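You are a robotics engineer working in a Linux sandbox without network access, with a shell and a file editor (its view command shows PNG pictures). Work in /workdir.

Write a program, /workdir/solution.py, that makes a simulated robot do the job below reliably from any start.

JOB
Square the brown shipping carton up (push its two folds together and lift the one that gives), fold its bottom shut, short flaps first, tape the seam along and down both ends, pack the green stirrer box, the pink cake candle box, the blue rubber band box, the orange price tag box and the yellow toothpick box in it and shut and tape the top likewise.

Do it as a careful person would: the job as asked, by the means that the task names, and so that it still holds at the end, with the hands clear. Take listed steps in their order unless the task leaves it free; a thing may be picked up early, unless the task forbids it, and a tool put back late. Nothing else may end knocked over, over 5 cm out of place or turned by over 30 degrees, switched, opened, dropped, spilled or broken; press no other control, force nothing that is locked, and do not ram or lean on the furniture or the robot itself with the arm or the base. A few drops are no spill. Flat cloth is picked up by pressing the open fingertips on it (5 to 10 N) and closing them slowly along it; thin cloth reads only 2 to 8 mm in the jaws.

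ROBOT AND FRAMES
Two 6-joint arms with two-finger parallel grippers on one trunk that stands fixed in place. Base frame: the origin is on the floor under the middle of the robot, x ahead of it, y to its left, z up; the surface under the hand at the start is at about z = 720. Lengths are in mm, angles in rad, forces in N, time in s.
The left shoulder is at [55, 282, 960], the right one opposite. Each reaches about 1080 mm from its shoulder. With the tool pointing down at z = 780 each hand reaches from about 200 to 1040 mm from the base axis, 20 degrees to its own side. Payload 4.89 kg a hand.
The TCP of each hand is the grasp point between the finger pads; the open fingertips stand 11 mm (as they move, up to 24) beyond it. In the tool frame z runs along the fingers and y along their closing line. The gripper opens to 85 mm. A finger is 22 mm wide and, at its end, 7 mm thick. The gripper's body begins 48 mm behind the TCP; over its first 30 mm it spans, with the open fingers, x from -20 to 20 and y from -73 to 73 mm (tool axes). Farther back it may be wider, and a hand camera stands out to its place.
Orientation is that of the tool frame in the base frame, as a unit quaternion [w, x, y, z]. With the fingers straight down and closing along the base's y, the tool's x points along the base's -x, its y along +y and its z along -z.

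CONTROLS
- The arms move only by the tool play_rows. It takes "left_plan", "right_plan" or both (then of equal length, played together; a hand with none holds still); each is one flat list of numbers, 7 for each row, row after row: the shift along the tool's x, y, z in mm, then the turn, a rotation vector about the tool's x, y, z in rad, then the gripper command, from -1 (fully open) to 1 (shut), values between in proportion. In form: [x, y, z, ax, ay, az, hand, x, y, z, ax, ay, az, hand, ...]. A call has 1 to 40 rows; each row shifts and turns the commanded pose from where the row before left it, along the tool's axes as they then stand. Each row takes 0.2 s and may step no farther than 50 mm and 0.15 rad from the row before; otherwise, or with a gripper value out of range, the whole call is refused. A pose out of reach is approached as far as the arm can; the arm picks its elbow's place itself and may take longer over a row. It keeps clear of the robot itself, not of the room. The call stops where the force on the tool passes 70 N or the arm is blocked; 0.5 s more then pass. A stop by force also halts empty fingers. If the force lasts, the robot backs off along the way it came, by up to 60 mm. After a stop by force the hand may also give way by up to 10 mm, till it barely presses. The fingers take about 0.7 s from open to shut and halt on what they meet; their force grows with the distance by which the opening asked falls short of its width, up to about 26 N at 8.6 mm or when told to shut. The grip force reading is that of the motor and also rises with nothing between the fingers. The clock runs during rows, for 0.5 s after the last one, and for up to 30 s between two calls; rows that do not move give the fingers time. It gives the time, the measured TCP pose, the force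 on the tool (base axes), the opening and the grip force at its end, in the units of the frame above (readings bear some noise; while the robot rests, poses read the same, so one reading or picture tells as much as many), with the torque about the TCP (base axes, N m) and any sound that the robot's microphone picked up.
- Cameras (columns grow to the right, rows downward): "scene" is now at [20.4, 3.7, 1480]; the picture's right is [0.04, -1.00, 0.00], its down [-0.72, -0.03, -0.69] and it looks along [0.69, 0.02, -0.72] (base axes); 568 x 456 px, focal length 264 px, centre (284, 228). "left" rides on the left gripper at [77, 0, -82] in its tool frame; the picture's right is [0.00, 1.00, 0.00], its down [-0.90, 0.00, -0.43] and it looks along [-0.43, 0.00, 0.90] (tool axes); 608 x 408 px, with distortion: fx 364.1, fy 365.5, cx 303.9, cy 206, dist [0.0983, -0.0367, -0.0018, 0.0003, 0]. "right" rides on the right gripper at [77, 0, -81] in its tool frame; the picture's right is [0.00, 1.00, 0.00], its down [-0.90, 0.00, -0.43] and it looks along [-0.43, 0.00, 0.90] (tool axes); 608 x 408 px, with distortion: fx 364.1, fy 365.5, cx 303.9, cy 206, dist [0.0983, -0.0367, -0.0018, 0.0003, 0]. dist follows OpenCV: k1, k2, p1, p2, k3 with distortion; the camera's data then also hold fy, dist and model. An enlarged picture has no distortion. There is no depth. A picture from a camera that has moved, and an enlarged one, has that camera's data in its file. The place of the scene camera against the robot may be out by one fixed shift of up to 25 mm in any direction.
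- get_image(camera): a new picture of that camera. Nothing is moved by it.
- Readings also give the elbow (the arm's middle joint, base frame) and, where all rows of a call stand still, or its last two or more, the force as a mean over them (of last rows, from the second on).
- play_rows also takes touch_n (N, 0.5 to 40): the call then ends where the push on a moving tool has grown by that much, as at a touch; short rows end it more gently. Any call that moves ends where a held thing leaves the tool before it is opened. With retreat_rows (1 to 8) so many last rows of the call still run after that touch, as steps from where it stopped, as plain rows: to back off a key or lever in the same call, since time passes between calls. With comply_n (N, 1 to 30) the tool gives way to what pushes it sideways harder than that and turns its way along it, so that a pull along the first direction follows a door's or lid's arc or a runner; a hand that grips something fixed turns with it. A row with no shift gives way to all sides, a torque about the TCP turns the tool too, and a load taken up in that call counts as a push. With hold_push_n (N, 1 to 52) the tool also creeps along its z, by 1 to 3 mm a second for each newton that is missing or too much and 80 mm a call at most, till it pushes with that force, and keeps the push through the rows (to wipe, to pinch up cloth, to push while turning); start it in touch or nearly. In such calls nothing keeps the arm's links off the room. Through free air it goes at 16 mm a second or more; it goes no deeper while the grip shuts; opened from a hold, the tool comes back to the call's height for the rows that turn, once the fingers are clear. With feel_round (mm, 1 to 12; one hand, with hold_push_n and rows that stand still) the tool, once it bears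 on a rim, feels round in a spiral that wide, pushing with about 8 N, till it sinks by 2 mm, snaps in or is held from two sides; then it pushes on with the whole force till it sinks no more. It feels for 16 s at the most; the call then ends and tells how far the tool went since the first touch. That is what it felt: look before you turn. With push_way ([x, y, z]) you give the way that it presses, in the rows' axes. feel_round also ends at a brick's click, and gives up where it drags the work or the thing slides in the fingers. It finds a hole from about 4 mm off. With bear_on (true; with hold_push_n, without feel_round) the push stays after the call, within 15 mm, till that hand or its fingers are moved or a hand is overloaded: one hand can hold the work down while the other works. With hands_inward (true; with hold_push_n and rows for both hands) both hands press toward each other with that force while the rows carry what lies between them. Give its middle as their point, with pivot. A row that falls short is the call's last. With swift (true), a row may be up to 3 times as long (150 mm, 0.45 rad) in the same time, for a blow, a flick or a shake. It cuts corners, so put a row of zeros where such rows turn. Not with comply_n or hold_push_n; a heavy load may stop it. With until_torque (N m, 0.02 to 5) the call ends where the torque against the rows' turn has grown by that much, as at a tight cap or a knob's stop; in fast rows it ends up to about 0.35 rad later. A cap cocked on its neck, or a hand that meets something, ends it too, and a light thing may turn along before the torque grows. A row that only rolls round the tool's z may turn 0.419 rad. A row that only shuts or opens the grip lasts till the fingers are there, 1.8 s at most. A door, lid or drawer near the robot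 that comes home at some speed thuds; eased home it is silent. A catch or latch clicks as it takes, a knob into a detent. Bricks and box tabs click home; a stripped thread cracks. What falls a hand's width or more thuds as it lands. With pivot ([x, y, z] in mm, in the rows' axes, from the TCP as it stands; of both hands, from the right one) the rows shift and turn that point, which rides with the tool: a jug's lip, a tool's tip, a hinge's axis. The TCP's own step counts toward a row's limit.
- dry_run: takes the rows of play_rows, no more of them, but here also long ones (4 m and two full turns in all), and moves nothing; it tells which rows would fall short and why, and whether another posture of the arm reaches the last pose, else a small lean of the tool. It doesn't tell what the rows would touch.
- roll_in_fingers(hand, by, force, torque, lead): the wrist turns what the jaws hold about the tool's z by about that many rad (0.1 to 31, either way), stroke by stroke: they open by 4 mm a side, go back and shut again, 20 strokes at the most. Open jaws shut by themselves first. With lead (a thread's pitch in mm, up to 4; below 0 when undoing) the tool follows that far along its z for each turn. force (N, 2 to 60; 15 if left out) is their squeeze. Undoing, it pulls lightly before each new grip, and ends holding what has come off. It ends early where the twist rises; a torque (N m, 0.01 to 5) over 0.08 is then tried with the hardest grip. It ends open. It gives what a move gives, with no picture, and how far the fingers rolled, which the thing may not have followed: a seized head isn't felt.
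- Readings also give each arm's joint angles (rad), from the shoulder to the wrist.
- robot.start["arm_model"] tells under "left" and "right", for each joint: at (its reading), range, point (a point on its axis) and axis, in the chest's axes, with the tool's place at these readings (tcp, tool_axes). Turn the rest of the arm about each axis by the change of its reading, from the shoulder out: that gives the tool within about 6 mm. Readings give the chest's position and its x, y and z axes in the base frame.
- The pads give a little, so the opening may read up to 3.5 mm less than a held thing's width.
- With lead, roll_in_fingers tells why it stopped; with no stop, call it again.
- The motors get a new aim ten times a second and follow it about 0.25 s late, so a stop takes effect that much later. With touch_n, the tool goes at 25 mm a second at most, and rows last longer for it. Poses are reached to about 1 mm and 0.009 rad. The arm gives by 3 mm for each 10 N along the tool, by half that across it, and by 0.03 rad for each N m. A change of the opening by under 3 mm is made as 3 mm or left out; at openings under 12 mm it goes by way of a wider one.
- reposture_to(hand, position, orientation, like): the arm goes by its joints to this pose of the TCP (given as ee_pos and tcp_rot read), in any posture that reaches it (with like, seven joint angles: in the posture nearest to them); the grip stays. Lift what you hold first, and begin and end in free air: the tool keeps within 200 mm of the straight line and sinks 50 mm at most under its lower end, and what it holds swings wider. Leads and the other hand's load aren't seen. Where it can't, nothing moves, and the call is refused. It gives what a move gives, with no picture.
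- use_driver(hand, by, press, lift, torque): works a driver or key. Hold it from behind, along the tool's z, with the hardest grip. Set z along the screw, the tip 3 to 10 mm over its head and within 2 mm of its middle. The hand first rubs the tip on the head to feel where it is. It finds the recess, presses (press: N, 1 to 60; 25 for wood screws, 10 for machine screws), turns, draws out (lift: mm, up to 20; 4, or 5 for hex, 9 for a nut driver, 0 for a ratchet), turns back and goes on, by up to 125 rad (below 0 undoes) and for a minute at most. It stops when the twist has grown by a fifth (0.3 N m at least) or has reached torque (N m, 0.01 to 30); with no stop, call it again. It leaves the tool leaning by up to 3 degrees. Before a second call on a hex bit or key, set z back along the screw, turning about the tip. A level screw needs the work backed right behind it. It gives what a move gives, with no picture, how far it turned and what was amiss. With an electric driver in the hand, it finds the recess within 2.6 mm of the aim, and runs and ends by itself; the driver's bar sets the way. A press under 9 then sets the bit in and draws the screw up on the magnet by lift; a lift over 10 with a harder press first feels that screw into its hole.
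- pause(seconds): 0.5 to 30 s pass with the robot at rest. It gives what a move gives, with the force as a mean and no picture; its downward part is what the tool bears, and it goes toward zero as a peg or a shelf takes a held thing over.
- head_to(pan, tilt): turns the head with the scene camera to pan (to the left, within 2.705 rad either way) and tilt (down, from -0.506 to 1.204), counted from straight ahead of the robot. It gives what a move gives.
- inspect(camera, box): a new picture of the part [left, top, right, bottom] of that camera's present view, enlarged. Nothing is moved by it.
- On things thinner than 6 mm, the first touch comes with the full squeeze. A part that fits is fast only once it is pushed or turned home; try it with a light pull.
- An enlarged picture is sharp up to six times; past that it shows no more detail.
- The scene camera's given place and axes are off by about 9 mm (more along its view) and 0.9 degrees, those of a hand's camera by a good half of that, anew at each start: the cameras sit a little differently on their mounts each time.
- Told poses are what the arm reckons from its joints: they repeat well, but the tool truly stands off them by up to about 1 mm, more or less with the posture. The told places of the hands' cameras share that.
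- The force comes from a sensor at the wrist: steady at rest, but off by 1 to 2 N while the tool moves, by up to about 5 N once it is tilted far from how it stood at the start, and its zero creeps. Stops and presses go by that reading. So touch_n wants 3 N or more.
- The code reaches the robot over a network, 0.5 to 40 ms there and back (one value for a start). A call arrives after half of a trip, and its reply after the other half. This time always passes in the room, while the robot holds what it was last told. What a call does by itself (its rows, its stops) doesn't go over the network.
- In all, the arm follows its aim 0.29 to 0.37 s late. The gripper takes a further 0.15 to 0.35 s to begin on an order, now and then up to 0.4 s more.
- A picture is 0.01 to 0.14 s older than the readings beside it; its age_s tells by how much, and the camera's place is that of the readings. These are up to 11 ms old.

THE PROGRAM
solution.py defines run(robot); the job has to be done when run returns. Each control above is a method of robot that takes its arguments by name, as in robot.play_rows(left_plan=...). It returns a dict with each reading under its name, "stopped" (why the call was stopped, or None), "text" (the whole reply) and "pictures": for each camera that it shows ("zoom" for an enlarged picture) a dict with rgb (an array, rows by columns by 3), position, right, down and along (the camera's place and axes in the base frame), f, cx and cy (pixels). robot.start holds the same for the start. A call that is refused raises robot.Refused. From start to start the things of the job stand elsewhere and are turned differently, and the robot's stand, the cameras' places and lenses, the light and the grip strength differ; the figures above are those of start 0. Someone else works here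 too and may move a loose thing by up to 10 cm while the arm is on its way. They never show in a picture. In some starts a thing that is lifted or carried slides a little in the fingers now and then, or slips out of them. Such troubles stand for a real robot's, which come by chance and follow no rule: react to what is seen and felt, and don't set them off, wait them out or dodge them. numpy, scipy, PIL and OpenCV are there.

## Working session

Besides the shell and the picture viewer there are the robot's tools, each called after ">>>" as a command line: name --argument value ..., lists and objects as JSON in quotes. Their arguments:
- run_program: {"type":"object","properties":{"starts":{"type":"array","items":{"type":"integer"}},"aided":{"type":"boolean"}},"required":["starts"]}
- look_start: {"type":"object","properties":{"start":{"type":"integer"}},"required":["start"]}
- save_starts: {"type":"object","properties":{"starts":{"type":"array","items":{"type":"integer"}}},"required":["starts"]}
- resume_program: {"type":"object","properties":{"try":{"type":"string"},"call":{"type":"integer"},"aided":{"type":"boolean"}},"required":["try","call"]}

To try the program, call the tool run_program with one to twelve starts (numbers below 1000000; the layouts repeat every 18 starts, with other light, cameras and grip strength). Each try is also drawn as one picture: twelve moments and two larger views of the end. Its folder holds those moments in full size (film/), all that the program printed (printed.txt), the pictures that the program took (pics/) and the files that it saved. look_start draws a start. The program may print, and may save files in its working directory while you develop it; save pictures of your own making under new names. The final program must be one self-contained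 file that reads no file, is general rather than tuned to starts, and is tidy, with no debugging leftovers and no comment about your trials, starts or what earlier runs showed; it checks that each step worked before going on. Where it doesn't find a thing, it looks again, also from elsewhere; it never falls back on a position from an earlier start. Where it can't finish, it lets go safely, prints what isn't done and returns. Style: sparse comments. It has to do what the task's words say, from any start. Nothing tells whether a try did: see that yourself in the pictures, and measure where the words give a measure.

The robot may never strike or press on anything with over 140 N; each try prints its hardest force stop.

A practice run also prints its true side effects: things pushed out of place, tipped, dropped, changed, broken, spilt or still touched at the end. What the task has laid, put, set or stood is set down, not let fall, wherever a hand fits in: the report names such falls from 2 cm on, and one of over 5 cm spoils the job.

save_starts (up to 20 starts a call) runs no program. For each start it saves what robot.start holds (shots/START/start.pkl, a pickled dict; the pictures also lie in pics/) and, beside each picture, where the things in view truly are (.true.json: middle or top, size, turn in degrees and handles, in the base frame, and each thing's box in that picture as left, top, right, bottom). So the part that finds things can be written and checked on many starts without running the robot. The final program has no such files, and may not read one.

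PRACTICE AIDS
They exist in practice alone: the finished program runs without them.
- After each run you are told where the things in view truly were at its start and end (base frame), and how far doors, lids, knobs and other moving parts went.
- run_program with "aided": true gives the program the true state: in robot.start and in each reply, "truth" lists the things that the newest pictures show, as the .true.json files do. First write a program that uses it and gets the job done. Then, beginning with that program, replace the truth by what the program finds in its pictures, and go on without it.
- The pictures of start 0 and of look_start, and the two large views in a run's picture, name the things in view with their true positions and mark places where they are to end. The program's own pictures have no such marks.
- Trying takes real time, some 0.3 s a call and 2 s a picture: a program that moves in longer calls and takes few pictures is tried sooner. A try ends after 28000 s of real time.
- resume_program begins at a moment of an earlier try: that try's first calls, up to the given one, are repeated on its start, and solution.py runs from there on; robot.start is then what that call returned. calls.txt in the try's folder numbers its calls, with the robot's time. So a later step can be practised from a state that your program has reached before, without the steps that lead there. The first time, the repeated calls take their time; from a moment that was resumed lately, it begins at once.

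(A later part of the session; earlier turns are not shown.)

```bash
cd /workdir && cat dev/job.py | head -520
```

```text
# ---------------------------------------------------------------- the job

FOOT = 90.  # where the lower middle crease of the flat carton ends, from its middle
BITE = 17.  # how far the fingertips reach down the goods
HAND_OUTLINE = np.array([(x, s * y, z) for s in (1, -1) for x, y, z in (
    (11, 38, 21), (-11, 38, 21), (14, 60, -27), (-14, 60, -27), (20, 68, -80), (-20, 68, -80),
    (-53, 25, -83), (-53, 25, -120), (100, 20, -85), (100, 20, -116))], float)
HAND_BULK = (HAND_OUTLINE[:, None] + HAND_OUTLINE).reshape(-1, 3) / 2
CARRY = TABLE + SHUT_END + OPEN_END + 45


def on_flap(angle, radius, lean=0.):
    """(inward, up) from the hinge of a fingertip that pushes a flap's outer face; 0 degrees is upright."""
    if angle >= -lean:
        return V(radius * sin(angle) - SKIN * cos(angle), radius * cos(angle) + SKIN * sin(angle))
    return on_flap(angle, FLAP, -angle) + (FLAP - radius) * V(sin(lean), -cos(lean))


def arc(start, end, step=8.):
    return np.linspace(start, end, int(np.ceil(abs(end - start) / step)) + 1)[1:]


def in_reach(hand, pose):
    wrist = pose[0] - 242 * pose[1][:, 2]
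    return np.linalg.norm(wrist - V(60, 420 * SIDE[hand], 960)) < 897


class Job:
    def __init__(self, robot):
        self.arms = Arms(robot)
        self.eyes = Eyes(robot, self.arms)
        self.boards = self.edge = self.lane = self.spot = self.box = self.gun = None
        self.put_back = self.gun_place = self.gun_way = self.holding = None

    def both(self, *pairs, **options):
        return self.arms.move(*map(list, zip(*pairs)), **options)

    def clear(self):
        """Hands high, out of the scene camera's way."""
        self.arms.move(left=(V(660, 300, TABLE + 450), DOWN, OPEN), right=(V(660, -260, TABLE + 450), DOWN, OPEN))

    def park(self, *hands):
        """Fingers down beside the carton: the way between postures that lie half a turn apart."""
        self.arms.move(**{h: (V(self.edge + 90, self.lane + SIDE[h] * 240, TABLE + 260), DOWN) for h in hands or HANDS})

    def come_in(self):
        """A hand that stands far out to the side comes in low, so that its arm passes under the shelf on the wall."""
        for hand in HANDS:
            x, y, _ = self.arms.aim[hand][0]
            if abs(y) > 460:
                way = V(max(x + 40, 400), SIDE[hand] * 380, TABLE + 230), V(660, SIDE[hand] * 280, TABLE + 250)
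                self.arms.go(hand, [(p, DOWN) for p in way], step=30)

    def survey(self):
        a, e = self.arms, self.eyes
        self.come_in()
        for distance, by_hand in ((380, False), (340, True), (420, False)):
            if by_hand:
                self.clear()
                a.move(right=looking_at(V(800, -60, TABLE), DOWN, 600))
                rough = e.boards(*e.hands('right'))
            self.clear()
            whole = e.table()
            if not by_hand:
                rough = e.boards(whole)
            log('rough', rough)
            sightings = [(h, e.scene(board_model(h)(rough[h]), 50)) for h in HANDS]
            for turn, back, inward in ((50, 20, -10), (0, 0, 60), (-90, 20, 40)):
                a.move(**{h: looking_at(V(rough[h][0] - back, rough[h][1] - SIDE[h] * inward, BOARD_TOP),
                                        Rz(SIDE[h] * turn) @ DOWN, distance) for h in HANDS})
                sightings += zip(HANDS, e.hands(*HANDS))
            self.boards = e.calibrate(sightings, rough)
            self.edge = self.boards and e.front_edge(whole, self.boards['left'](-160, 0)[0])
            if self.edge:
                break
            e.forget()
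        else:
            raise Trouble('the goods boards and the table edge were not found')
        self.gun = e.gun(whole)
        self.lane = max(-118., (self.boards['left'](0, -75)[1] + self.boards['right'](0, 55)[1]) / 2)
        self.spot = np.clip(700., self.edge + 100, self.edge + 140), self.lane
        log('survey', self.edge, self.lane, self.gun and (self.gun.o, self.gun.yaw))

    def at_spot(self, height):
        return Frame((*self.spot, TABLE + height), 0)

    def see_carton(self, model, guess, more, hands=()):
        """Finds the carton again; returns its frame and its further figures."""
        a, e = self.arms, self.eyes
        x = e.carton(model, guess, more, hands)
        if x is None and hands:
            a.move(right=looking_at(guess(-30, 0, SHUT_END), flat_side('right', 30), 380))
            x = e.carton(model, guess, more, hands)
        elif x is None:
            free = {h: a.aim[h] for h in HANDS if not a.holds(h)}
            self.park(*free)
            a.move(**{h: looking_at(guess.o, flat_side(h, 15), 440) + (OPEN,) for h in free})
            x = e.carton(model, guess, more, tuple(free))
            self.park(*free)
            a.move(**free)
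        if x is None:
            raise Trouble('the carton is not to be seen as it should be')
        return Frame((x[0], x[1], guess.o[2]), x[2]), x[3:]

    def see_standing(self, guess, *flaps, hands=()):
        box, more = self.see_carton(standing_model(guess.o[2] - TABLE), guess, (0, *flaps), hands)
        if abs(more[0]) > 12:
            raise Trouble('the carton is out of square')
        box.flaps = more[1:]
        return box

    # ---- squaring up

    def see_flat(self):
        a, e = self.arms, self.eyes
        flat = e.flat(self.edge)
        if not flat:
            self.clear()
            flat = e.flat(self.edge)
        if not flat:
            a.move(right=looking_at(V(self.edge + 160, self.lane, TABLE), DOWN, 460))
            flat = e.flat(self.edge, 'right')
        if not flat:
            raise Trouble('the flat carton was not found')
        return flat

    def finger_play(self, flat):
        """The room left over when a finger stands between the left fold and the long board."""
        return min(-self.boards['left'].local(flat(x, 175))[1] for x in (-33, 25)) - BOARDS['left'][1] / 2 - 22

    def lay_out(self):
        """Slides the flat carton to where there is room for a hand at each fold."""
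        a, board = self.arms, self.boards['right']
        goal = Frame((board(-90, 55)[0] + 12, max(board(-90, 55)[1], board(50, 55)[1]) + 179, TABLE), 0)
        grip = lambda f, z: tip_at(f(0, 0, z), f.R @ DOWN, OPEN)
        flat = self.see_flat()
        for tries in range(7):
            miss = goal.o - flat.o
            close = np.all(abs(V(*miss[:2], flat.yaw)) < V(5, 3, 1.5) * (1 + 0.25 * max(0, tries - 2)))
            if close and self.finger_play(flat) > min(4, self.finger_play(goal) - 1.5):
                return flat
            a.move(right=[grip(flat, 120), grip(flat, 26)] if a.aim['right'][0][2] > TABLE + 150 else grip(flat, 26))
            before, flat = flat, self.see_flat()
            if not flat.near(before, 10, 4) or not a.move(right=grip(flat, 2), step=5, touch=4):
                a.move(right=grip(before, 160))
                continue
            z = a.aim['right'][0][2] - reach(OPEN) - TABLE - 5
            way, yaw = [flat], np.clip(-0.2 * flat.yaw, -2, 2)
            if np.linalg.norm(miss) < 20:  # it turns only while it slides, hence a detour
                way.append(Frame(goal.o + V(18, 10, 0), yaw))
            way.append(Frame(goal.o + np.clip(0.08 * (goal.o - way[-1].o), -8, 8), yaw))
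            a.move(right=[grip(f, z) for f in way], step=14, turn=0.04)
            a.move(right=grip(way[-1], 70))
            flat = self.see_flat()
        raise Trouble('the flat carton could not be slid into place')

    def square_up(self):
        for _ in range(3):
            flat = self.lay_out()
            opened = self.push_open(flat)
            if not opened:
                self.arms.move(**{h: self.arms.by(h, 120 * UP) for h in HANDS})
            self.park()
            if opened:
                guess = Frame(flat(0, FOOT - 55, END_WALL), flat.yaw)
                self.box, (skew,) = self.see_carton(lying_model(OPEN_END), guess, (0,))
                if abs(skew) > 20:
                    raise Trouble('the carton sprang back')
                return
        raise Trouble('the folds of the carton could not be caught')

    def push_open(self, flat):
        """Pushes the folds together, lifts the left one, and bends the creases past square so that they stay."""
        a = self.arms

        def fold(hand, y, z, lean):
            x, gap = (-4, 44.) if hand == 'left' else (-32, SHUT)
            return tip_at(flat(x, y, z), flat.R @ flat_side(hand, lean), gap, -11)

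        beside = 175 + min(4, self.finger_play(flat) / 2 - 1)
        a.move(left=[fold('left', beside, 90, 2), fold('left', beside, 18, 2)],
               right=[fold('right', -183, 90, -1), fold('right', -183, 18, -1)])
        again = self.eyes.flat(self.edge)
        if again and not again.near(flat, 7, 3):
            return False
        for _ in range(5):
            a.move(left=fold('left', beside, -4, 2), step=4, touch=3)
            floor = a.pose('left')[0][2] - fold('left', beside, 0.5, 2)[0][2]
            log('floor', floor, beside, self.finger_play(flat))
            if floor < 4:
                break
            beside += 1.5 if floor < 9.5 else -1.5  # it stands on the carton, or higher on the board
            a.move(left=fold('left', beside, 18, 2))
        else:
            return False
        a.move(left=fold('left', beside, floor + 3.5, 2), right=fold('right', -183, floor + 1.2, -1), step=8)

        def opened(angle):
            """The hands at the two folds, with the left wall pair standing at this angle."""
            foot = V(np.interp(angle, [0, 20, 80], [-35, -35, FOOT]), 3.5)
            high, low = foot + 210 * V(cos(angle), sin(angle)), foot - V(140, 0)
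            span = np.linalg.norm(high - low)
            press = max(5., span - 328) / 2
            high = high + (low - high) / span * press
            lean = np.interp(angle, [0, 30, 100], [-1, -1, 42])
            lift = 1.2 + 22 * max(0., sin(lean))
            slack = 3.5 * sin(angle) - min(press, np.interp(angle, [40, 90], [12, 1])) + lift * max(0., -cos(angle))
            return fold('left', high[0], floor + high[1], 2), fold('right', low[0] - slack, floor + lift, lean)

        a.move(*opened(0), step=3)
        log('push', a.force('left'), a.force('right'))
        if (a.force('left') - a.force('right')) @ flat.R[:, 1] < 20:
            return False
        for angles in (arc(0, 12, 2), arc(12, 40, 4), arc(40, 100, 5)):
            self.both(*map(opened, angles), step=20)
            log('opened', angles[-1], a.force('left'), a.force('right'), note(self))

        def on_top(angle, above):
            point = flat(-4, FOOT + 210 * cos(angle) - 45, floor + 3.5 + 210 * sin(angle) + above)
            return tip_at(point, flat.R @ flat_side('right', 32), 44., 11)

        a.move(right=[fold('right', -112, 60, 30), fold('right', -120, 240, 22), on_top(100, 40), on_top(100, 14)])
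        log('alone', a.force('left'), note(self))
        free = a.force('right')
        if not a.move(right=on_top(100, -8), step=3, touch=3):
            return False
        top = (a.aim['right'][0] - on_top(100, 0)[0])[2] - 3
        a.move(right=on_top(100, top), step=3)
        log('top', top, a.force('left'), a.force('right'), note(self))
        a.move(left=[a.by('left', V(0, 15, 5)), a.by('left', V(0, 70, 40))], step=20)
        log('right alone', a.force('right'), note(self))
        for angle in arc(100, 134, 4):
            # With less weight on it, the carton would roll over instead of bending.
            top -= np.clip(0.3 * (5 - (a.force('right') - free)[2]), -0.3, 0.7)
            a.move(right=on_top(angle, top))
            log('over', angle, top, a.force('right') - free, note(self) if angle > 124 else '')
        a.rest(8)
        a.move(right=[on_top(t, top) for t in arc(134, 86, 4)])
        log('back', a.force('right'), note(self))
        a.move(right=[on_top(84, 10), on_top(84, 50)], step=10)
        log('rest', note(self))
        return True

    # ---- turning over

    def tumble(self, start, goal, below, ahead, roll=-45, nearer=0.):
        """Takes the carton between both hands and turns it by a quarter, its near end going up."""
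        def palms(frame, roll, half, turned=0.):
            poses, (along, _, high) = [], Ry(turned) @ V(-nearer, 0, 0)
            for s in (1, -1):
                out, up = V(0, s, 0), Ry(roll) @ UP
                z, x = -cos(30) * out - sin(30) * up, -sin(30) * out + cos(30) * up
                poses.append(tip_at(frame(along, s * half, high), frame.R @ np.array([x, np.cross(z, x), z]).T, 50., 11))
            return poses

        raised = lambda f, z: Frame(f.o + z * UP, f.yaw)
        hold = HALF_Y + SKIN - 4
        self.both(palms(raised(start, 110), roll / 2, 120), palms(start, roll, 100))
        self.both(palms(start, roll, hold), step=6)
        log('squeeze', self.arms.force('left'), self.arms.force('right'))
        way = []
        for t in np.r_[0, arc(0, 90, 7.5)]:
            o = start.o + (goal.o - start.o) * t / 90
            o[2] = TABLE + below * cos(t) + ahead * sin(t) + 8
            way.append(palms(Frame(o, start.yaw + (goal.yaw - start.yaw) * t / 90), t + roll, hold, t))
        self.both(*way, step=30)
        log('turned', self.arms.force('left'), self.arms.force('right'))
        self.both(palms(raised(goal, -0.5), 90 + roll, hold, 90), step=3)
        self.both(palms(goal, 90 + roll, 85, 90), step=6)
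        self.both(palms(raised(goal, 100), 10, 120))
        log('tumbled', note(self))

    def stand_bottom_up(self):
        self.tumble(self.box, self.at_spot(OPEN_END), END_WALL, OPEN_END)
        self.park()
        self.box = self.see_standing(self.at_spot(OPEN_END), 0, 0)

    def turn_over(self):
        self.park()
        self.tumble(self.see_standing(self.box), self.at_spot(END_WALL), OPEN_END, END_WALL)
        lying, _ = self.see_carton(lying_model(SHUT_END), self.at_spot(END_WALL), (0,))
        self.tumble(lying, self.at_spot(SHUT_END), END_WALL, SHUT_END, -60, 15)
        self.park()
        self.box = self.see_standing(self.at_spot(SHUT_END), 0, 0)

    # ---- flaps

    def rest_beside(self, *hands):
        self.arms.move(**{h: (self.box(-20, SIDE[h] * 250, OPEN_END + 80), flat_side(h)) for h in hands or HANDS})

    def spread(self):
        """Bends the long flaps outward, which makes room for the hands' cameras."""
        box = self.box

        def inside(angle, radius=50., clear=0.):
            out, up = on_flap(angle, radius) - V(clear, 0)
            return [tip_at(box(0, SIDE[h] * (HALF_Y + out), LONG_HINGE + up), box.R @ flat_side(h, 22), SHUT, 11)
                    for h in HANDS]

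        self.both(inside(0, 130, 0), inside(0, 90, 16), inside(0, 50, 16))
        self.both(*map(inside, arc(0, 100)), step=15)
        log('spread', note(self))
        self.both(*map(inside, arc(100, 40, 10)), inside(15, 130))
        self.rest_beside()

    def gather(self):
        """Brings the spread long flaps upright again."""
        a, box = self.arms, self.box

        def outside(angle, clear=0.):
            inward, up = on_flap(angle, 58) - V(clear, 0)
            return [tip_at(box(0, SIDE[h] * (HALF_Y - inward), LONG_HINGE + up), box.R @ flat_side(h, 3), SHUT, -11)
                    for h in HANDS]

        self.both([shifted(p, 90 * UP) for p in outside(-65, 12)], outside(-65, 12))
        self.both(*map(outside, arc(-65, 6)), step=12)
        log('gather', a.force('left'), a.force('right'), note(self))
        a.rest(4)
        self.both(*map(outside, arc(6, -45, 10)), [shifted(p, 80 * UP) for p in outside(-45, 12)])

    def set_flaps(self, bend, angle):
        """Bends the long flaps till they are seen to rest near this angle."""
        for _ in range(3):
            bend()
            self.box = self.see_standing(self.box, angle, angle)
            if np.all(abs(self.box.flaps - angle) < 20):
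                return
        raise Trouble('the long flaps do not stay as they were bent')

    def shut(self):
        """Folds the short flaps, then the long ones; ends with the left hand holding both long flaps down."""
        a, box = self.arms, self.box

        def near(angle, radius=62., clear=0.):
            inward, up = on_flap(angle, radius) - V(clear, 0)
            return tip_at(box(inward - HALF_X, 34, SHORT_HINGE + up), box.R @ flat_side('left', 12), OPEN, 11, -OPEN / 2)

        def far(angle, radius=44., clear=0.):
            inward, up = on_flap(angle, radius) - V(clear, 0)
            return tip_at(box(HALF_X - inward, -40, SHORT_HINGE + up), box.R @ flat_side('right', 12), SHUT, 11, 6.5)

        def backing(angle, radius=48., clear=0.):
            inward, up = on_flap(angle, radius) - V(clear, 0)
            aside = np.interp(angle, [8, 48], [11, 0])  # keeps this wrist off the other arm's elbow
            R = box.R @ Ry(angle) @ Rx(-aside) @ Ry(-42 - angle) @ DOWN
            return tip_at(box(inward - HALF_X, -5, SHORT_HINGE + up), R, 54., -11)

        a.move(left=[shifted(backing(0, 90, 50), V(0, 120, 0)), backing(0, 60, 40), backing(0, 48, 16)],
               right=[shifted(far(0, 100), V(-40, -160, 0)), shifted(far(0, 50, 20), V(0, -100, 0)), far(0, 44, 20)])
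        log('ready', note(self))
        a.move(left=[backing(t) for t in np.r_[0, arc(0, 48)]], right=[far(t) for t in np.r_[0, arc(0, 48)]], step=10)
        log('half', a.force('left'), a.force('right'), note(self))
        a.move(right=[far(t) for t in arc(48, 94)], step=15)
        log('far', a.force('left'), a.force('right'), note(self))
        a.move(left=[backing(t) for t in arc(48, 8, 10)] + [backing(0, 110, 20), near(0, 125, 10), near(0, 52, 10)])
        log('again', a.force('left'), a.force('right'), note(self))
        a.move(left=[near(t, np.interp(t, [0, 48], [52, 62])) for t in arc(0, 90, 7)], step=15)
        log('near', a.force('left'), a.force('right'), note(self))
        a.move(right=[far(94, 44), shifted(far(90), V(0, -5, 95))], left=shifted(near(90), -3.5 * UP))
        log('short', a.force('left'), a.lag('left'), note(self))

        def right_flap(angle, press):
            """The fingers' end bears on the flap's top edge, which keeps the carton from sliding away."""
            lean = np.clip(33 - angle, 22, 55)
            radius = np.interp(angle, [50, 90], [FLAP, 50])
            touch = min(11, (FLAP - radius) / sin(angle + lean)) if angle + lean < 90 else -11
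            off = SKIN + touch * cos(angle + lean)
            inward, up = radius * sin(angle) - off * cos(angle), radius * cos(angle) + off * sin(angle)
            R = box.R @ flat_side('right', lean)
            return tip_at(box(30, inward - HALF_Y, LONG_HINGE + up) + press * R[:, 2], R, SHUT)

        left_start, right_start = box.flaps
        start = right_flap(right_start, -30)
        a.move(right=[(V(*start[0][:2], box.o[2] + OPEN_END + 70), start[1]), start, right_flap(right_start, -8)])
        a.move(right=right_flap(right_start, 3.5), step=3)
        log('edge', a.force('left'), a.force('right'), note(self))
        for angles in (arc(right_start, 20, 5), arc(20, 50, 6), arc(50, 90, 6)):
            a.move(right=[right_flap(t, 3.5) for t in angles], step=15)
            log('right flap', a.force('left'), a.force('right'), note(self))
        a.move(right=a.by('right', -3.5 * UP), step=3)
        log('right flap', a.force('left'), a.force('right'), note(self))

        def left_flap(angle, clear=0.):
            inward, up = on_flap(angle, np.interp(angle, [20, 80], [58, 45])) - V(clear, 0)
            return tip_at(box(-80, HALF_Y - inward, LONG_HINGE + up), box.R @ Ry(-30) @ DOWN, 54., 11, 27)

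        start = left_flap(left_start, 14)
        a.move(left=[a.by('left', V(0, 8, 100)), (V(*start[0][:2], box.o[2] + OPEN_END + 45), *start[1:]), start])
        free = a.force('left')
        a.move(left=[left_flap(t) for t in arc(left_start, 40)], step=15)
        log('left half', a.force('left'), a.force('right'), note(self))
        a.move(left=[left_flap(t) for t in arc(40, 90)] + [shifted(left_flap(90), -6 * UP)], step=15)
        a.move(right=a.by('right', V(0, -50, 70)))
        self.bear(free, 17)
        log('left flap', a.force('left'), a.lag('left'), note(self))
        self.see_shut(*HANDS)
        if abs(a.pose('left')[0][2] - left_flap(90)[0][2]) > 9:
            raise Trouble('the flaps do not lie flat')

    def see_shut(self, *hands):
        self.arms.move(right=looking_at(self.box(30, 0, SHUT_END), flat_side('right', 15), 330) + (OPEN,))
        self.box = self.see_standing(self.box, hands=hands)

    # ---- the tape gun

    def see_gun(self):
        a, e = self.arms, self.eyes
        for _ in range(6):
            guess = self.gun.o if self.gun else self.boards['right'](50, -170)
            a.move(right=looking_at(guess, Rz(-20) @ DOWN, 330 if self.gun else 450) + (OPEN,))
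            self.gun = e.gun(*e.hands('right'))
            if self.gun and self.gun.near(self.gun_place or self.gun, 110, 35, 360):
                log('gun at', self.gun.o, self.gun.yaw)
                return self.gun
            if self.gun_place:
                self.fetch_gun()
                self.gun = self.gun_place
            else:
                a.move(right=(V(660, -260, TABLE + 450), DOWN))
                self.gun = e.gun(e.table()) or e.gun(*e.hands('right'))
        raise Trouble('the tape gun was not found at its place')

    def find_gun(self):
        """Looks for a fallen gun all over the right side of the table, then closely."""
        a, e = self.arms, self.eyes

        def around(point, distance):
            views, side = [], 1 if point[1] > self.lane - 220 else -1  # the camera keeps off the wall
            for turn in (90, 20):
                for lean in range(0, 46, 5):
                    pose = looking_at(point, Ry(-lean) @ Rz(side * turn) @ DOWN, distance) + (OPEN,)
                    if in_reach('right', pose) and a.reaches('right', [pose]):
                        a.move(right=pose)
                        views += e.hands('right')
                        break
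            return e.fallen_gun(views)

        for x, y in ((270, -150), (160, -340), (270, 50)):
            rough = around(V(self.edge + x, self.lane + y, TABLE), 520)
            gun = rough and around(rough(-30, 0), 440)
            if gun:
                return gun
        raise Trouble('the tape gun fell and was not found again')

    def way_down(self, p, R):
        """From above the table's right side to this pose; the hand turns the way round that its last joint allows."""
        middle = V(self.edge + 150, self.lane - 260, TABLE + 320)
        yaw = wrap(np.degrees(np.arctan2(-R[0, 1], R[1, 1])) + 20, 360) - 20
        p = V(*p[:2], max(p[2], TABLE + 5 - (HAND_OUTLINE @ R[2]).min()))
        return [(middle, Rz(yaw / 2) @ DOWN), (V(p[0], (p[1] + middle[1]) / 2, TABLE + 230), R), (p - 110 * R[:, 2], R), (p, R)]

    def ways_to_fetch(self, gun):
        """The ways down to the fallen gun's handle and down to its place, with the hand as upright as may be."""
        # Set down aslant, a gun sinks from its back onto its edge, or from there onto its plate. The hand leans off the wall.
        quarter = round(gun.roll / 90) % 4
        turn, roll = ((0, 0), (0, 45), (180, 255), (180, 315))[quarter]
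        goal = Frame(self.gun_place.o, self.gun_place.yaw + turn, 0, roll)
        goal.o[2] = TABLE - min(((points + HANDLE) @ goal.R[2]).min() for points, _ in gun_parts())
        choices = product((55, 85), (0, 180), range(-45, 46, 10), range(-20, 21, 10))
        for back, turn, lean, aside in sorted(choices, key=lambda c: c[0] + abs(c[2] - gun.pitch) + 2 * abs(c[3])):
            grip, axes = V(-back, HANDLE[1], 0), Rx(-90 * quarter) @ Ry(-lean) @ Rz(turn) @ DOWN
            there, home = self.way_down(gun(*grip), gun.R @ Rx(aside) @ axes), self.way_down(goal(*grip), goal.R @ axes)
            x, y, z = (grip + HAND_BULK @ axes.T - HUB * V(1, 1, 0)).T
            free = all(in_reach('right', pose) and self.clears(pose, SHUT_END + 8, HAND_BULK) for pose in there[2:] + home[2:])
            if free and np.all((np.hypot(x, y) > 56) | (abs(z) > 32)) and self.arms.reaches('right', there + there[1::-1] + home):
                log('way', quarter, back, turn, lean, aside)
                return there, home
        raise Trouble('the tape gun fell and lies out of reach')

    def fetch_gun(self):
        """Takes a fallen gun to its place, and turns it a quarter nearer to lying flat."""
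        a = self.arms
        self.see_shut('right')
        there, home = self.ways_to_fetch(self.find_gun())
        a.move(right=[pose + (56.,) for pose in there[:-1]])
        a.move(right=there[-1], step=15, touch=5)
        if np.linalg.norm(a.aim['right'][0] - there[-1][0]) < 18:
            a.grip('right', SHUT)
        log('fetch', a.aim['right'][0] - there[-1][0], a.gap('right'), a.force('right'))
        if not 15 < a.gap('right') < 42:
            a.grip('right', 56.)
            a.move(right=there[-2::-1])
            return
        self.put_back = lay = lambda: self.lay_gun(home[:2] + [shifted(home[-1], 70 * UP)], home[-1][0])
        self.carry([a.by('right', 50 * UP), there[1], there[0]])
        a.move(right=home[-2::-1] if lay() else a.by('right', 60 * UP))

    def take_gun(self):
        a, e = self.arms, self.eyes
        for _ in range(5):
            gun = self.see_gun()
            # Turned to the right as far as it may be, so that the wrist keeps off the wall.
            p, R = gun(*GUN_GRIP), Rz(np.clip(-7, gun.yaw - 15, gun.yaw)) @ GUN_AXES
            above, close = (p + V(20, 50, 105), R, 60.), (p + V(-10, 0, 50), R, 60.)
            a.move(right=above)
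            view, = e.hands('right')
            if view.share(view.mask('red'), gun(*HUB) + grid([-20, 0, 20], [-20, 0, 20], [0])) < 0.6:
                continue
            a.move(right=close)
            if not a.move(right=(p,), step=20, touch=8):
                a.grip('right', SHUT)
            log('gun', a.gap('right'), a.force('right'))
            if abs(a.gap('right') - HANDLE_GAP) > 3:
                a.grip('right', 60.)
                a.move(right=[close, above])
                continue
            upright = V(self.edge + 170, self.lane - 185, TABLE + 420), Ry(85) @ Rx(90) @ GUN_AXES
            way = [(p, R), (p + V(0, 0, 50), R), (p + V(20, 60, 95), R), upright]
            self.gun_place, self.gun_way, self.put_back = self.gun_place or gun, self.gun_way or way, self.put_gun
            if self.carry(way[1:]):
                return
        raise Trouble('the tape gun could not be taken')

    def has_gun(self):
        if self.arms.gap('right') < HANDLE_GAP - 7:
            self.put_back = None
        return self.put_back is not None
```

```bash
cd /workdir && sed -n 520,890p dev/job.py
```

```text
    def carry(self, way):
        """Goes on for as long as the gun stays in the hand."""
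        for pose in way:
            if self.has_gun():
                self.arms.move(right=pose)
        return self.has_gun()

    def lay_gun(self, way, p):
        """Carries the gun along the way and lowers the hand to p; False if the gun was lost before."""
        a = self.arms
        if not self.carry(way):
            return False
        for _ in range(3):  # a gun that hangs nose down touches early and swings level
            a.move(right=(p - 10 * UP,), step=3, touch=4)
            log('gun down', a.aim['right'][0] - p, a.force('right'))
            if a.aim['right'][0][2] < p[2] + 5:
                break
        a.grip('right', 60.)
        self.put_back = None
        return True

    def put_gun(self):
        p = self.gun_way[0][0]
        if self.lay_gun(self.gun_way[:0:-1] + [(p + 24 * UP,)], p):
            self.arms.move(right=[(p + V(-10, 0, 50),), (p + V(20, 50, 105),), (p + V(20, 150, 200), DOWN)])

    def settle_gun(self):
        """Lays the gun down anew if it has come to lie off its place."""
        for tries in range(3):
            if self.see_gun().near(self.gun_place, 36, 25):
                return
            if tries < 2:
                self.take_gun()
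                self.put_gun()
        raise Trouble('the tape gun lies off its place')

    # ---- taping

    def bear(self, free, force):
        """The left hand presses down with this force."""
        a = self.arms
        for _ in range(6):
            missing = force - (a.force('left') - free)[2]
            if abs(missing) < 2:
                break
            a.move(left=a.by('left', -np.clip(missing / 2.4, -4, 4) * UP), step=4)
        self.holding = a.aim['left']

    def hold(self, pose, force):
        """The left hand comes down on the shut flaps."""
        a = self.arms
        a.move(left=[shifted(pose, 50 * UP), shifted(pose, 12 * UP)])
        free = a.force('left')
        a.move(left=shifted(pose, -3 * UP), step=4)
        self.bear(free, force)

    def hold_seam(self):
        self.hold(tip_at(self.box(-80, 0, SHUT_END), self.box.R @ Ry(-30) @ DOWN, 54., 11), 17)

    def gun_in_hand(self):
        """How far the gun has turned between the fingers, and the way from its roller to the grip."""
        a = self.arms
        for shift in (V(0, 0, 0), V(-40, -40, -20), V(20, -50, 30)):
            a.move(right=shifted(self.gun_way[-1], shift))
            a.rest()
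            p, R = a.pose('right')
            axes, lever = R @ GUN_AXES.T, ROLLER - GUN_GRIP
            off = self.eyes.roller(p + axes @ lever, axes)
            if off is not None:
                lever += V(off[0], 0, off[1])
                sag = np.degrees(np.arctan2(-lever[2], lever[0]))
                return sag, -Ry(-sag) @ lever

    def ready_gun(self):
        """Has the gun in hand; takes it anew where it sits badly."""
        for tries in range(3):
            if not self.has_gun():
                self.take_gun()
            seat = self.gun_in_hand()
            log('sag', seat)
            if seat and (abs(seat[0]) < 6.5 or tries == 2):
                return seat
            self.put_gun()
        raise Trouble('the roller of the tape gun is not to be seen')

    def draw_strip(self, sag, lever):
        """One strip toward the robot: up the far end, along the seam, down the near end. False if none came off."""
        a, box = self.arms, self.box
        end, top, low = END_WALL + ROLLER_R, SHUT_END + ROLLER_R, SHUT_END - 58
        a.move(left=self.holding, step=4)  # any stop in between has eased this hand too

        def gun(x, z, lean):
            axes = box.R @ Ry(90 - lean) @ Rx(90)
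            return box(x, 0, z) + axes @ lever, axes @ Ry(-sag) @ GUN_AXES, SHUT

        def roller():
            p, R = a.pose('right')
            return box.local(p - R @ (Ry(-sag) @ GUN_AXES).T @ lever)

        def roll(stations, into, give, off):
            """Runs the roller through (x, z, lean, force); off is how far the aim lies inside the face."""
            for i, (x, z, lean, force) in enumerate(stations):
                for tries in range(9):
                    a.move(right=gun(*V(x, z) + off * into, lean), step=7)
                    push = -(box.R.T @ (a.force('right') - free))[[0, 2]] @ into
                    log('  roll %.0f %.0f off %.1f push %.1f gap %.1f' % (x, z, off, push, a.gap('right')), roller(), a.force('left'))
                    off += give * np.clip(force - push, -4, 4) + (2 if push < 1 else 0)
                    if abs(force - push) < 1.5 or i and push > 3:
                        break
                    if tries == 8 or off > 26:
                        raise Trouble('the roller does not bear on the carton')
            return off

        a.move(right=[gun(end + 14, top + 35, 15), gun(end + 14, low + 52, 9), gun(end + 14, low, 5)])
        free = a.force('right')
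        roll([(end, z, 5, 5.5) for z in (low, low + 18, low + 36, low + 50)], V(-1, 0), 1.4, 4)
        far = roller()[0] - ROLLER_R + 2.5
        a.move(right=[gun(far + 14, low + 52, 5), gun(far + 14, top + 6, 8), gun(far - 10, top + 6, 8)], step=7)
        free = a.force('right')
        down = roll([(far - x, top, 8, 9) for x in (10, 45, 75, 105, 135)], V(0, -1), 0.42, 2)
        beside = box(40, 165, SHUT_END + 95), box.R @ flat_side('left', 25), OPEN
        a.move(left=[a.by('left', V(-15, 0, 40)), shifted(beside, V(-110, 0, 0)), beside])
        if not self.eyes.taped(*self.eyes.hands('left'), box, range(45, 100, 10), [0]).any():
            a.move(left=[shifted(beside, V(-110, 0, 0)), (box(-110, 40, SHUT_END + 80), box.R @ Ry(-30) @ DOWN, 54.)])
            self.hold_seam()
            a.move(right=gun(far - 120, top + 45, 5))
            return False
        leaning = (145, 12, 8.5), (165, 24, 8), (185, 36, 7), (205, 48, 6.5)
        down = roll([(far - x, top, lean, force) for x, lean, force in leaning], V(0, -1), 0.45, down)
        self.hold(tip_at(box(35, 40, SHUT_END), box.R @ flat_side('left', 25), 54., 11), 16)
        near = far - 2 * END_WALL
        a.move(right=[gun(near - 10, top - down, 48), gun(near - 20, top - down - 2, 48),
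                      gun(near - 20, SHUT_END - 6, 48)], step=5)
        free = a.force('right')
        with suppress(Trouble):  # the strip is looked over next, and drawn again if it falls short
            roll([(near - ROLLER_R, z, 48, 5.5) for z in (SHUT_END - 7, low + 36, low + 18, low)], V(1, 0), 1.1, 4)
        a.move(right=[gun(near - 26, low, 48), gun(near - 38, low + 12, 36), gun(near - 38, SHUT_END - 10, 22),
                      gun(near - 35, top + 45, 5)], step=25)
        a.move(left=[a.by('left', V(0, 10, 30)), a.by('left', V(-40, 170, 100))])
        a.move(right=self.gun_way[-1])
        return True

    def strip_lies(self):
        """Whether tape shows along the seam and down both ends."""
        a, e = self.arms, self.eyes
        self.box = box = self.see_standing(self.box)
        view = e.scene(standing_model(box.o[2] - TABLE)((*box.o[:2], box.yaw, 0)), 10)
        if not (e.taped(view, box, range(-98, 99, 7), [0]).all() and e.taped(view, box, [-END_WALL], range(-38, -7, 5)).all()):
            return False
        beside, R = a.aim['left'], box.R @ Ry(-25) @ Rz(180) @ DOWN
        a.move(left=(box(END_WALL + 58, 95, SHUT_END + 160) - R @ CAMERA, R, SHUT))
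        far_end = e.taped(*e.hands('left'), box, [END_WALL], range(-38, -13, 6)).mean() > 0.5
        a.move(left=beside)
        return far_end

    def tape(self):
        a = self.arms
        for _ in range(3):
            seat = self.ready_gun()
            try:
                if not self.draw_strip(*seat):
                    continue
            except Trouble:
                if self.has_gun():
                    raise
                a.move(right=a.by('right', 80 * UP))
                continue
            if self.strip_lies():
                return self.put_gun()
            a.move(left=(self.box(-110, 40, SHUT_END + 90), self.box.R @ Ry(-30) @ DOWN, 54.))
            self.hold_seam()
        raise Trouble('the tape does not lie along the whole seam')

    # ---- packing

    def seek(self, name, tops, stage):
        """Looks for one of the goods, more thoroughly at each stage."""
        a, e = self.arms, self.eyes
        levels = BOARD_TOP, TABLE
        if stage == 0:
            return e.goods(name, [e.table()], enough=0.7)
        if stage == 2:
            a.move(left=(self.box(0, 0, OPEN_END + 90), flat_side('left'), OPEN))
            views, levels = e.hands('left'), {TABLE + 4 * SKIN, *tops.values()}
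        else:
            out, z = 260 if stage == 1 else 190, CARRY + 50 * stage
            a.move(**{h: (V(min(self.boards[h].o[0], 800), self.lane + SIDE[h] * out, z), flat_side(h), OPEN) for h in HANDS})
            views = e.hands(*HANDS) + [e.table()]
        found = e.goods(name, views, levels, fallen=True)
        self.rest_beside()
        return found

    def clears(self, pose, top=OPEN_END, hand=HAND_OUTLINE):
        """Whether the hand keeps off the carton and its spread flaps."""
        x, y, z = self.box.local(pose[0] + hand @ pose[1].T).T
        return not np.any((abs(x) < END_WALL + 6) & (abs(y) < HALF_Y + 8 + np.clip(z - 30, 0, 52)) & (z < top))

    def grasp(self, hand, thing, size, along=0., play=15.):
        """The poses above and at a box, to take it across its width; they lean as far as reach and room need."""
        level = thing.R @ Rz(wrap(thing.yaw + 90 - 30 * SIDE[hand]) + 30 * SIDE[hand] - thing.yaw) @ flat_side(hand)
        for about_x, about_y in sorted(product(range(-24, 25, 3), range(-33, 34, 3)), key=np.linalg.norm):
            p, R, _ = tip_at(thing(along, 0, size[2] / 2 - BITE), level @ Rx(about_x) @ Ry(about_y), size[1])
            poses = [(p - back * R[:, 2], R, min(OPEN, size[1] + play + abs(about_x) / 3)) for back in (105, 40, 0)]
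            if all(in_reach(hand, pose) and self.clears(pose) for pose in poses):
                return poses

    def nudge(self, hand, thing, size, way):
        """Presses the fingertips on a box and slides it off what crowds it; returns where it should be now."""
        a, shift = self.arms, 28 * way * V(1, 1, 0)
        on_top = tip_at(thing(0, 0, size[2] / 2) - size[1] / 5 * way, a.aim[hand][1], SHUT)
        a.go(hand, [shifted(on_top, 50 * UP), shifted(on_top, 14 * UP)], step=20)
        if a.go(hand, shifted(on_top, -10 * UP), step=3, touch=3):
            a.go(hand, [a.by(hand, -2 * UP), a.by(hand, shift - 2 * UP)], step=6)
        a.go(hand, a.by(hand, 40 * UP))
        return Frame(thing.o + shift, thing.yaw)

    def pick(self, hand, name, thing, size):
        """Takes the box and lifts it; returns its size and its seat in the hand, or None."""
        a, e = self.arms, self.eyes
        hover = lambda point: a.go(hand, (V(min(point[0], 820), point[1], CARRY), flat_side(hand)))
        seat, way_out, play = None, None, 15
        hover(thing.o)
        for _ in range(7):
            poses = self.grasp(hand, thing, size)
            if not poses:
                break
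            a.go(hand, poses[0])
            view, = e.hands(hand)
            before, (thing, size) = thing, e.goods_near(name, thing, size, view) or (None, size)
            poses = thing and self.grasp(hand, thing, size, e.room(thing, size, view), play)
            if not poses:
                break
            if way_out is not None and thing.near(before, 5, 6):
                thing, way_out, play = self.nudge(hand, thing, size, way_out), None, 23
                continue
            way_out = None
            if not thing.near(before, 14, 12):
                continue
            above, close, at = poses
            a.go(hand, close)
            free = a.moment(hand)
            if a.go(hand, at, step=15, touch=5):
                way_out = at[1][:, 1] * np.sign((a.moment(hand) - free) @ at[1][:, 0])
                log(name, 'touch', a.aim[hand][0] - at[0], a.force(hand), 100 * (a.moment(hand) - free), way_out)
                continue
            a.grip(hand, SHUT)
            log(name, 'gap', a.gap(hand), thing.o, thing.yaw)
            if abs(a.gap(hand) - size[1] + 1.5) < 4:
                x, _, z = thing.R[:, 0] @ at[1]
                seat = np.r_[(thing.o - at[0]) @ at[1] * V(1, 0, 1), np.degrees(np.arctan(-z / x))]
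                self.put_back = lambda: self.set_down(hand, above[:2], at, size)
                a.go(hand, above[:2], step=30)
                break
            a.grip(hand, at[2])
        if a.aim[hand][0][2] < TABLE + 100:
            a.go(hand, (a.aim[hand][0] - 80 * a.aim[hand][1][:, 2],))
        hover(a.aim[hand][0])
        if seat is not None and a.gap(hand) > size[1] - 7:
            return size, seat

    def set_down(self, hand, above, at, size):
        a = self.arms
        a.go(hand, [(V(*a.aim[hand][0][:2], CARRY),), (V(*above[0][:2], CARRY),), above])
        a.go(hand, at[:2], step=10, touch=3)
        a.grip(hand, size[1] + 12.)
        a.go(hand, [above, (V(*above[0][:2], CARRY),)])

    def place(self, hand, name, size, seat, end, level):
        """Sets the held box down across the carton, at one end; returns where it is seen there."""
        a, e = self.arms, self.eyes
        for tries in range(3):
            self.box = box = self.see_standing(self.box, *self.box.flaps)
            over = V(*box(-25, 0)[:2], CARRY), box.R @ flat_side(hand)
            a.go(hand, over)
            if a.gap(hand) < size[1] - 7:
                return None
            seat = e.held(name, size, hand, seat)
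            if abs(seat[0]) > 24 or abs(seat[3]) > 30:
                break
            tilt, play = np.clip(seat[3], -6, 6), max(0, 62 - size[0] / 2)
            aside = np.clip(SIDE[hand] * seat[0], -play, play)
            lying = Frame(V(*box(end * min(46, 70 - size[1] / 2), aside)[:2], level + size[2] / 2), box.yaw + 90)
            # The hand leans toward the middle, so that its body clears the end wall.
            for lean in (7, 11, 15)[:2 + end]:
                R = box.R @ Ry(-lean * end) @ flat_side(hand) @ Ry(-tilt)
                p = lying.o + UP * (1.5 + size[1] / 2 * sin(lean) + size[0] / 2 * abs(sin(seat[3] - tilt))) - R @ seat[:3]
                if in_reach(hand, (p, R)):
                    break
            above = p - 105 * R[:, 2], R
            a.go(hand, above, step=25)
            a.go(hand, (p,), step=15, touch=3.5)
            short = a.aim[hand][0][2] - p[2]
            log(name, 'down', short, seat, lean, a.force(hand))
            if short < 10 + 4 * tries:
                a.grip(hand, size[1] + 6.)
                self.put_back = None
                a.go(hand, [(a.aim[hand][0] - 30 * R[:, 2],), above, over], step=30)
                a.go(hand, shifted(over, 25 * UP) + (OPEN,))
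                return e.goods_near(name, lying, size, *e.hands(hand))
            a.go(hand, [above, over], step=25)
            self.rest_beside(hand)
        self.put_back()

    def pack(self):
        """Two stacks, one on each of the bottom's short flaps."""
        self.set_flaps(self.spread, -47)
        tops = {end: TABLE + 4 * SKIN for end in (1, -1)}
        for name, end in zip(GOODS, (1, -1, 1, -1, -1)):
            found, stage = None, 0
            for _ in range(16):
                if not found:
                    found, stage = self.seek(name, tops, stage % 4), stage + 1
                    continue
                thing, size = found
                x, y, _ = self.box.local(thing.o)
                if abs(x) < HALF_X and abs(y) < HALF_Y:
                    break
                if tops[end] + size[2] > TABLE + SHUT_END + SHORT_HINGE:
                    end = min(tops, key=tops.get)
                hand, found = 'left' if y > 0 else 'right', None
                held = self.pick(hand, name, thing, size)
                if held:
                    found, stage = self.place(hand, name, *held, end, tops[end]), 2
                self.put_back = None
                self.rest_beside(hand)
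            else:
                raise Trouble('the %s box could not be packed' % name)
            points = corners([block(thing.o, thing.R, size)])
            for side in tops:
                if (side * self.box.local(points)[:, 0]).max() > 22:
                    stacked = tops[side] + size[2]
                    tops[side] = stacked if abs(points[:, 2].max() - stacked) < 8 else max(tops[side], points[:, 2].max())
            log(name, 'packed', self.box.local(thing.o), tops, note(self, name))
        self.box = self.see_standing(self.box, *self.box.flaps)
        self.set_flaps(self.gather, -10)

    def let_go(self):
        """Lays down what is held and takes the hands away."""
        a = self.arms
        raised = lambda hand: a.go(hand, a.by(hand, UP * np.clip(TABLE + 330 - a.aim[hand][0][2], 40, 180)), step=20)
        for action in (lambda: raised('right'), lambda: raised('left'), self.put_back):
            try:
                action and action()
            except (Trouble, a.robot.Refused) as trouble:
                print('While letting go:', trouble)


def run(robot):
    job = Job(robot)
    steps = [('find the things', job.survey),
             ('square the carton up', job.square_up),
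             ('stand it bottom up', job.stand_bottom_up),
             ('shut the bottom', job.shut),
             ('tape the bottom', job.tape),
             ('lay the tape gun aside', job.settle_gun),
             ('turn it over', job.turn_over),
             ('pack the goods', job.pack),
             ('shut the top', job.shut),
             ('tape the top', job.tape),
             ('put the tape gun back', job.settle_gun)]
    for i, (_, step) in enumerate(steps):
        try:
            step()
        except Exception as trouble:
            job.let_go()
            print('Stopped: %s. Not done: %s.' % (trouble, ', '.join(name for name, _ in steps[i:])))
            return
    print('The carton is packed, shut and taped.')
```

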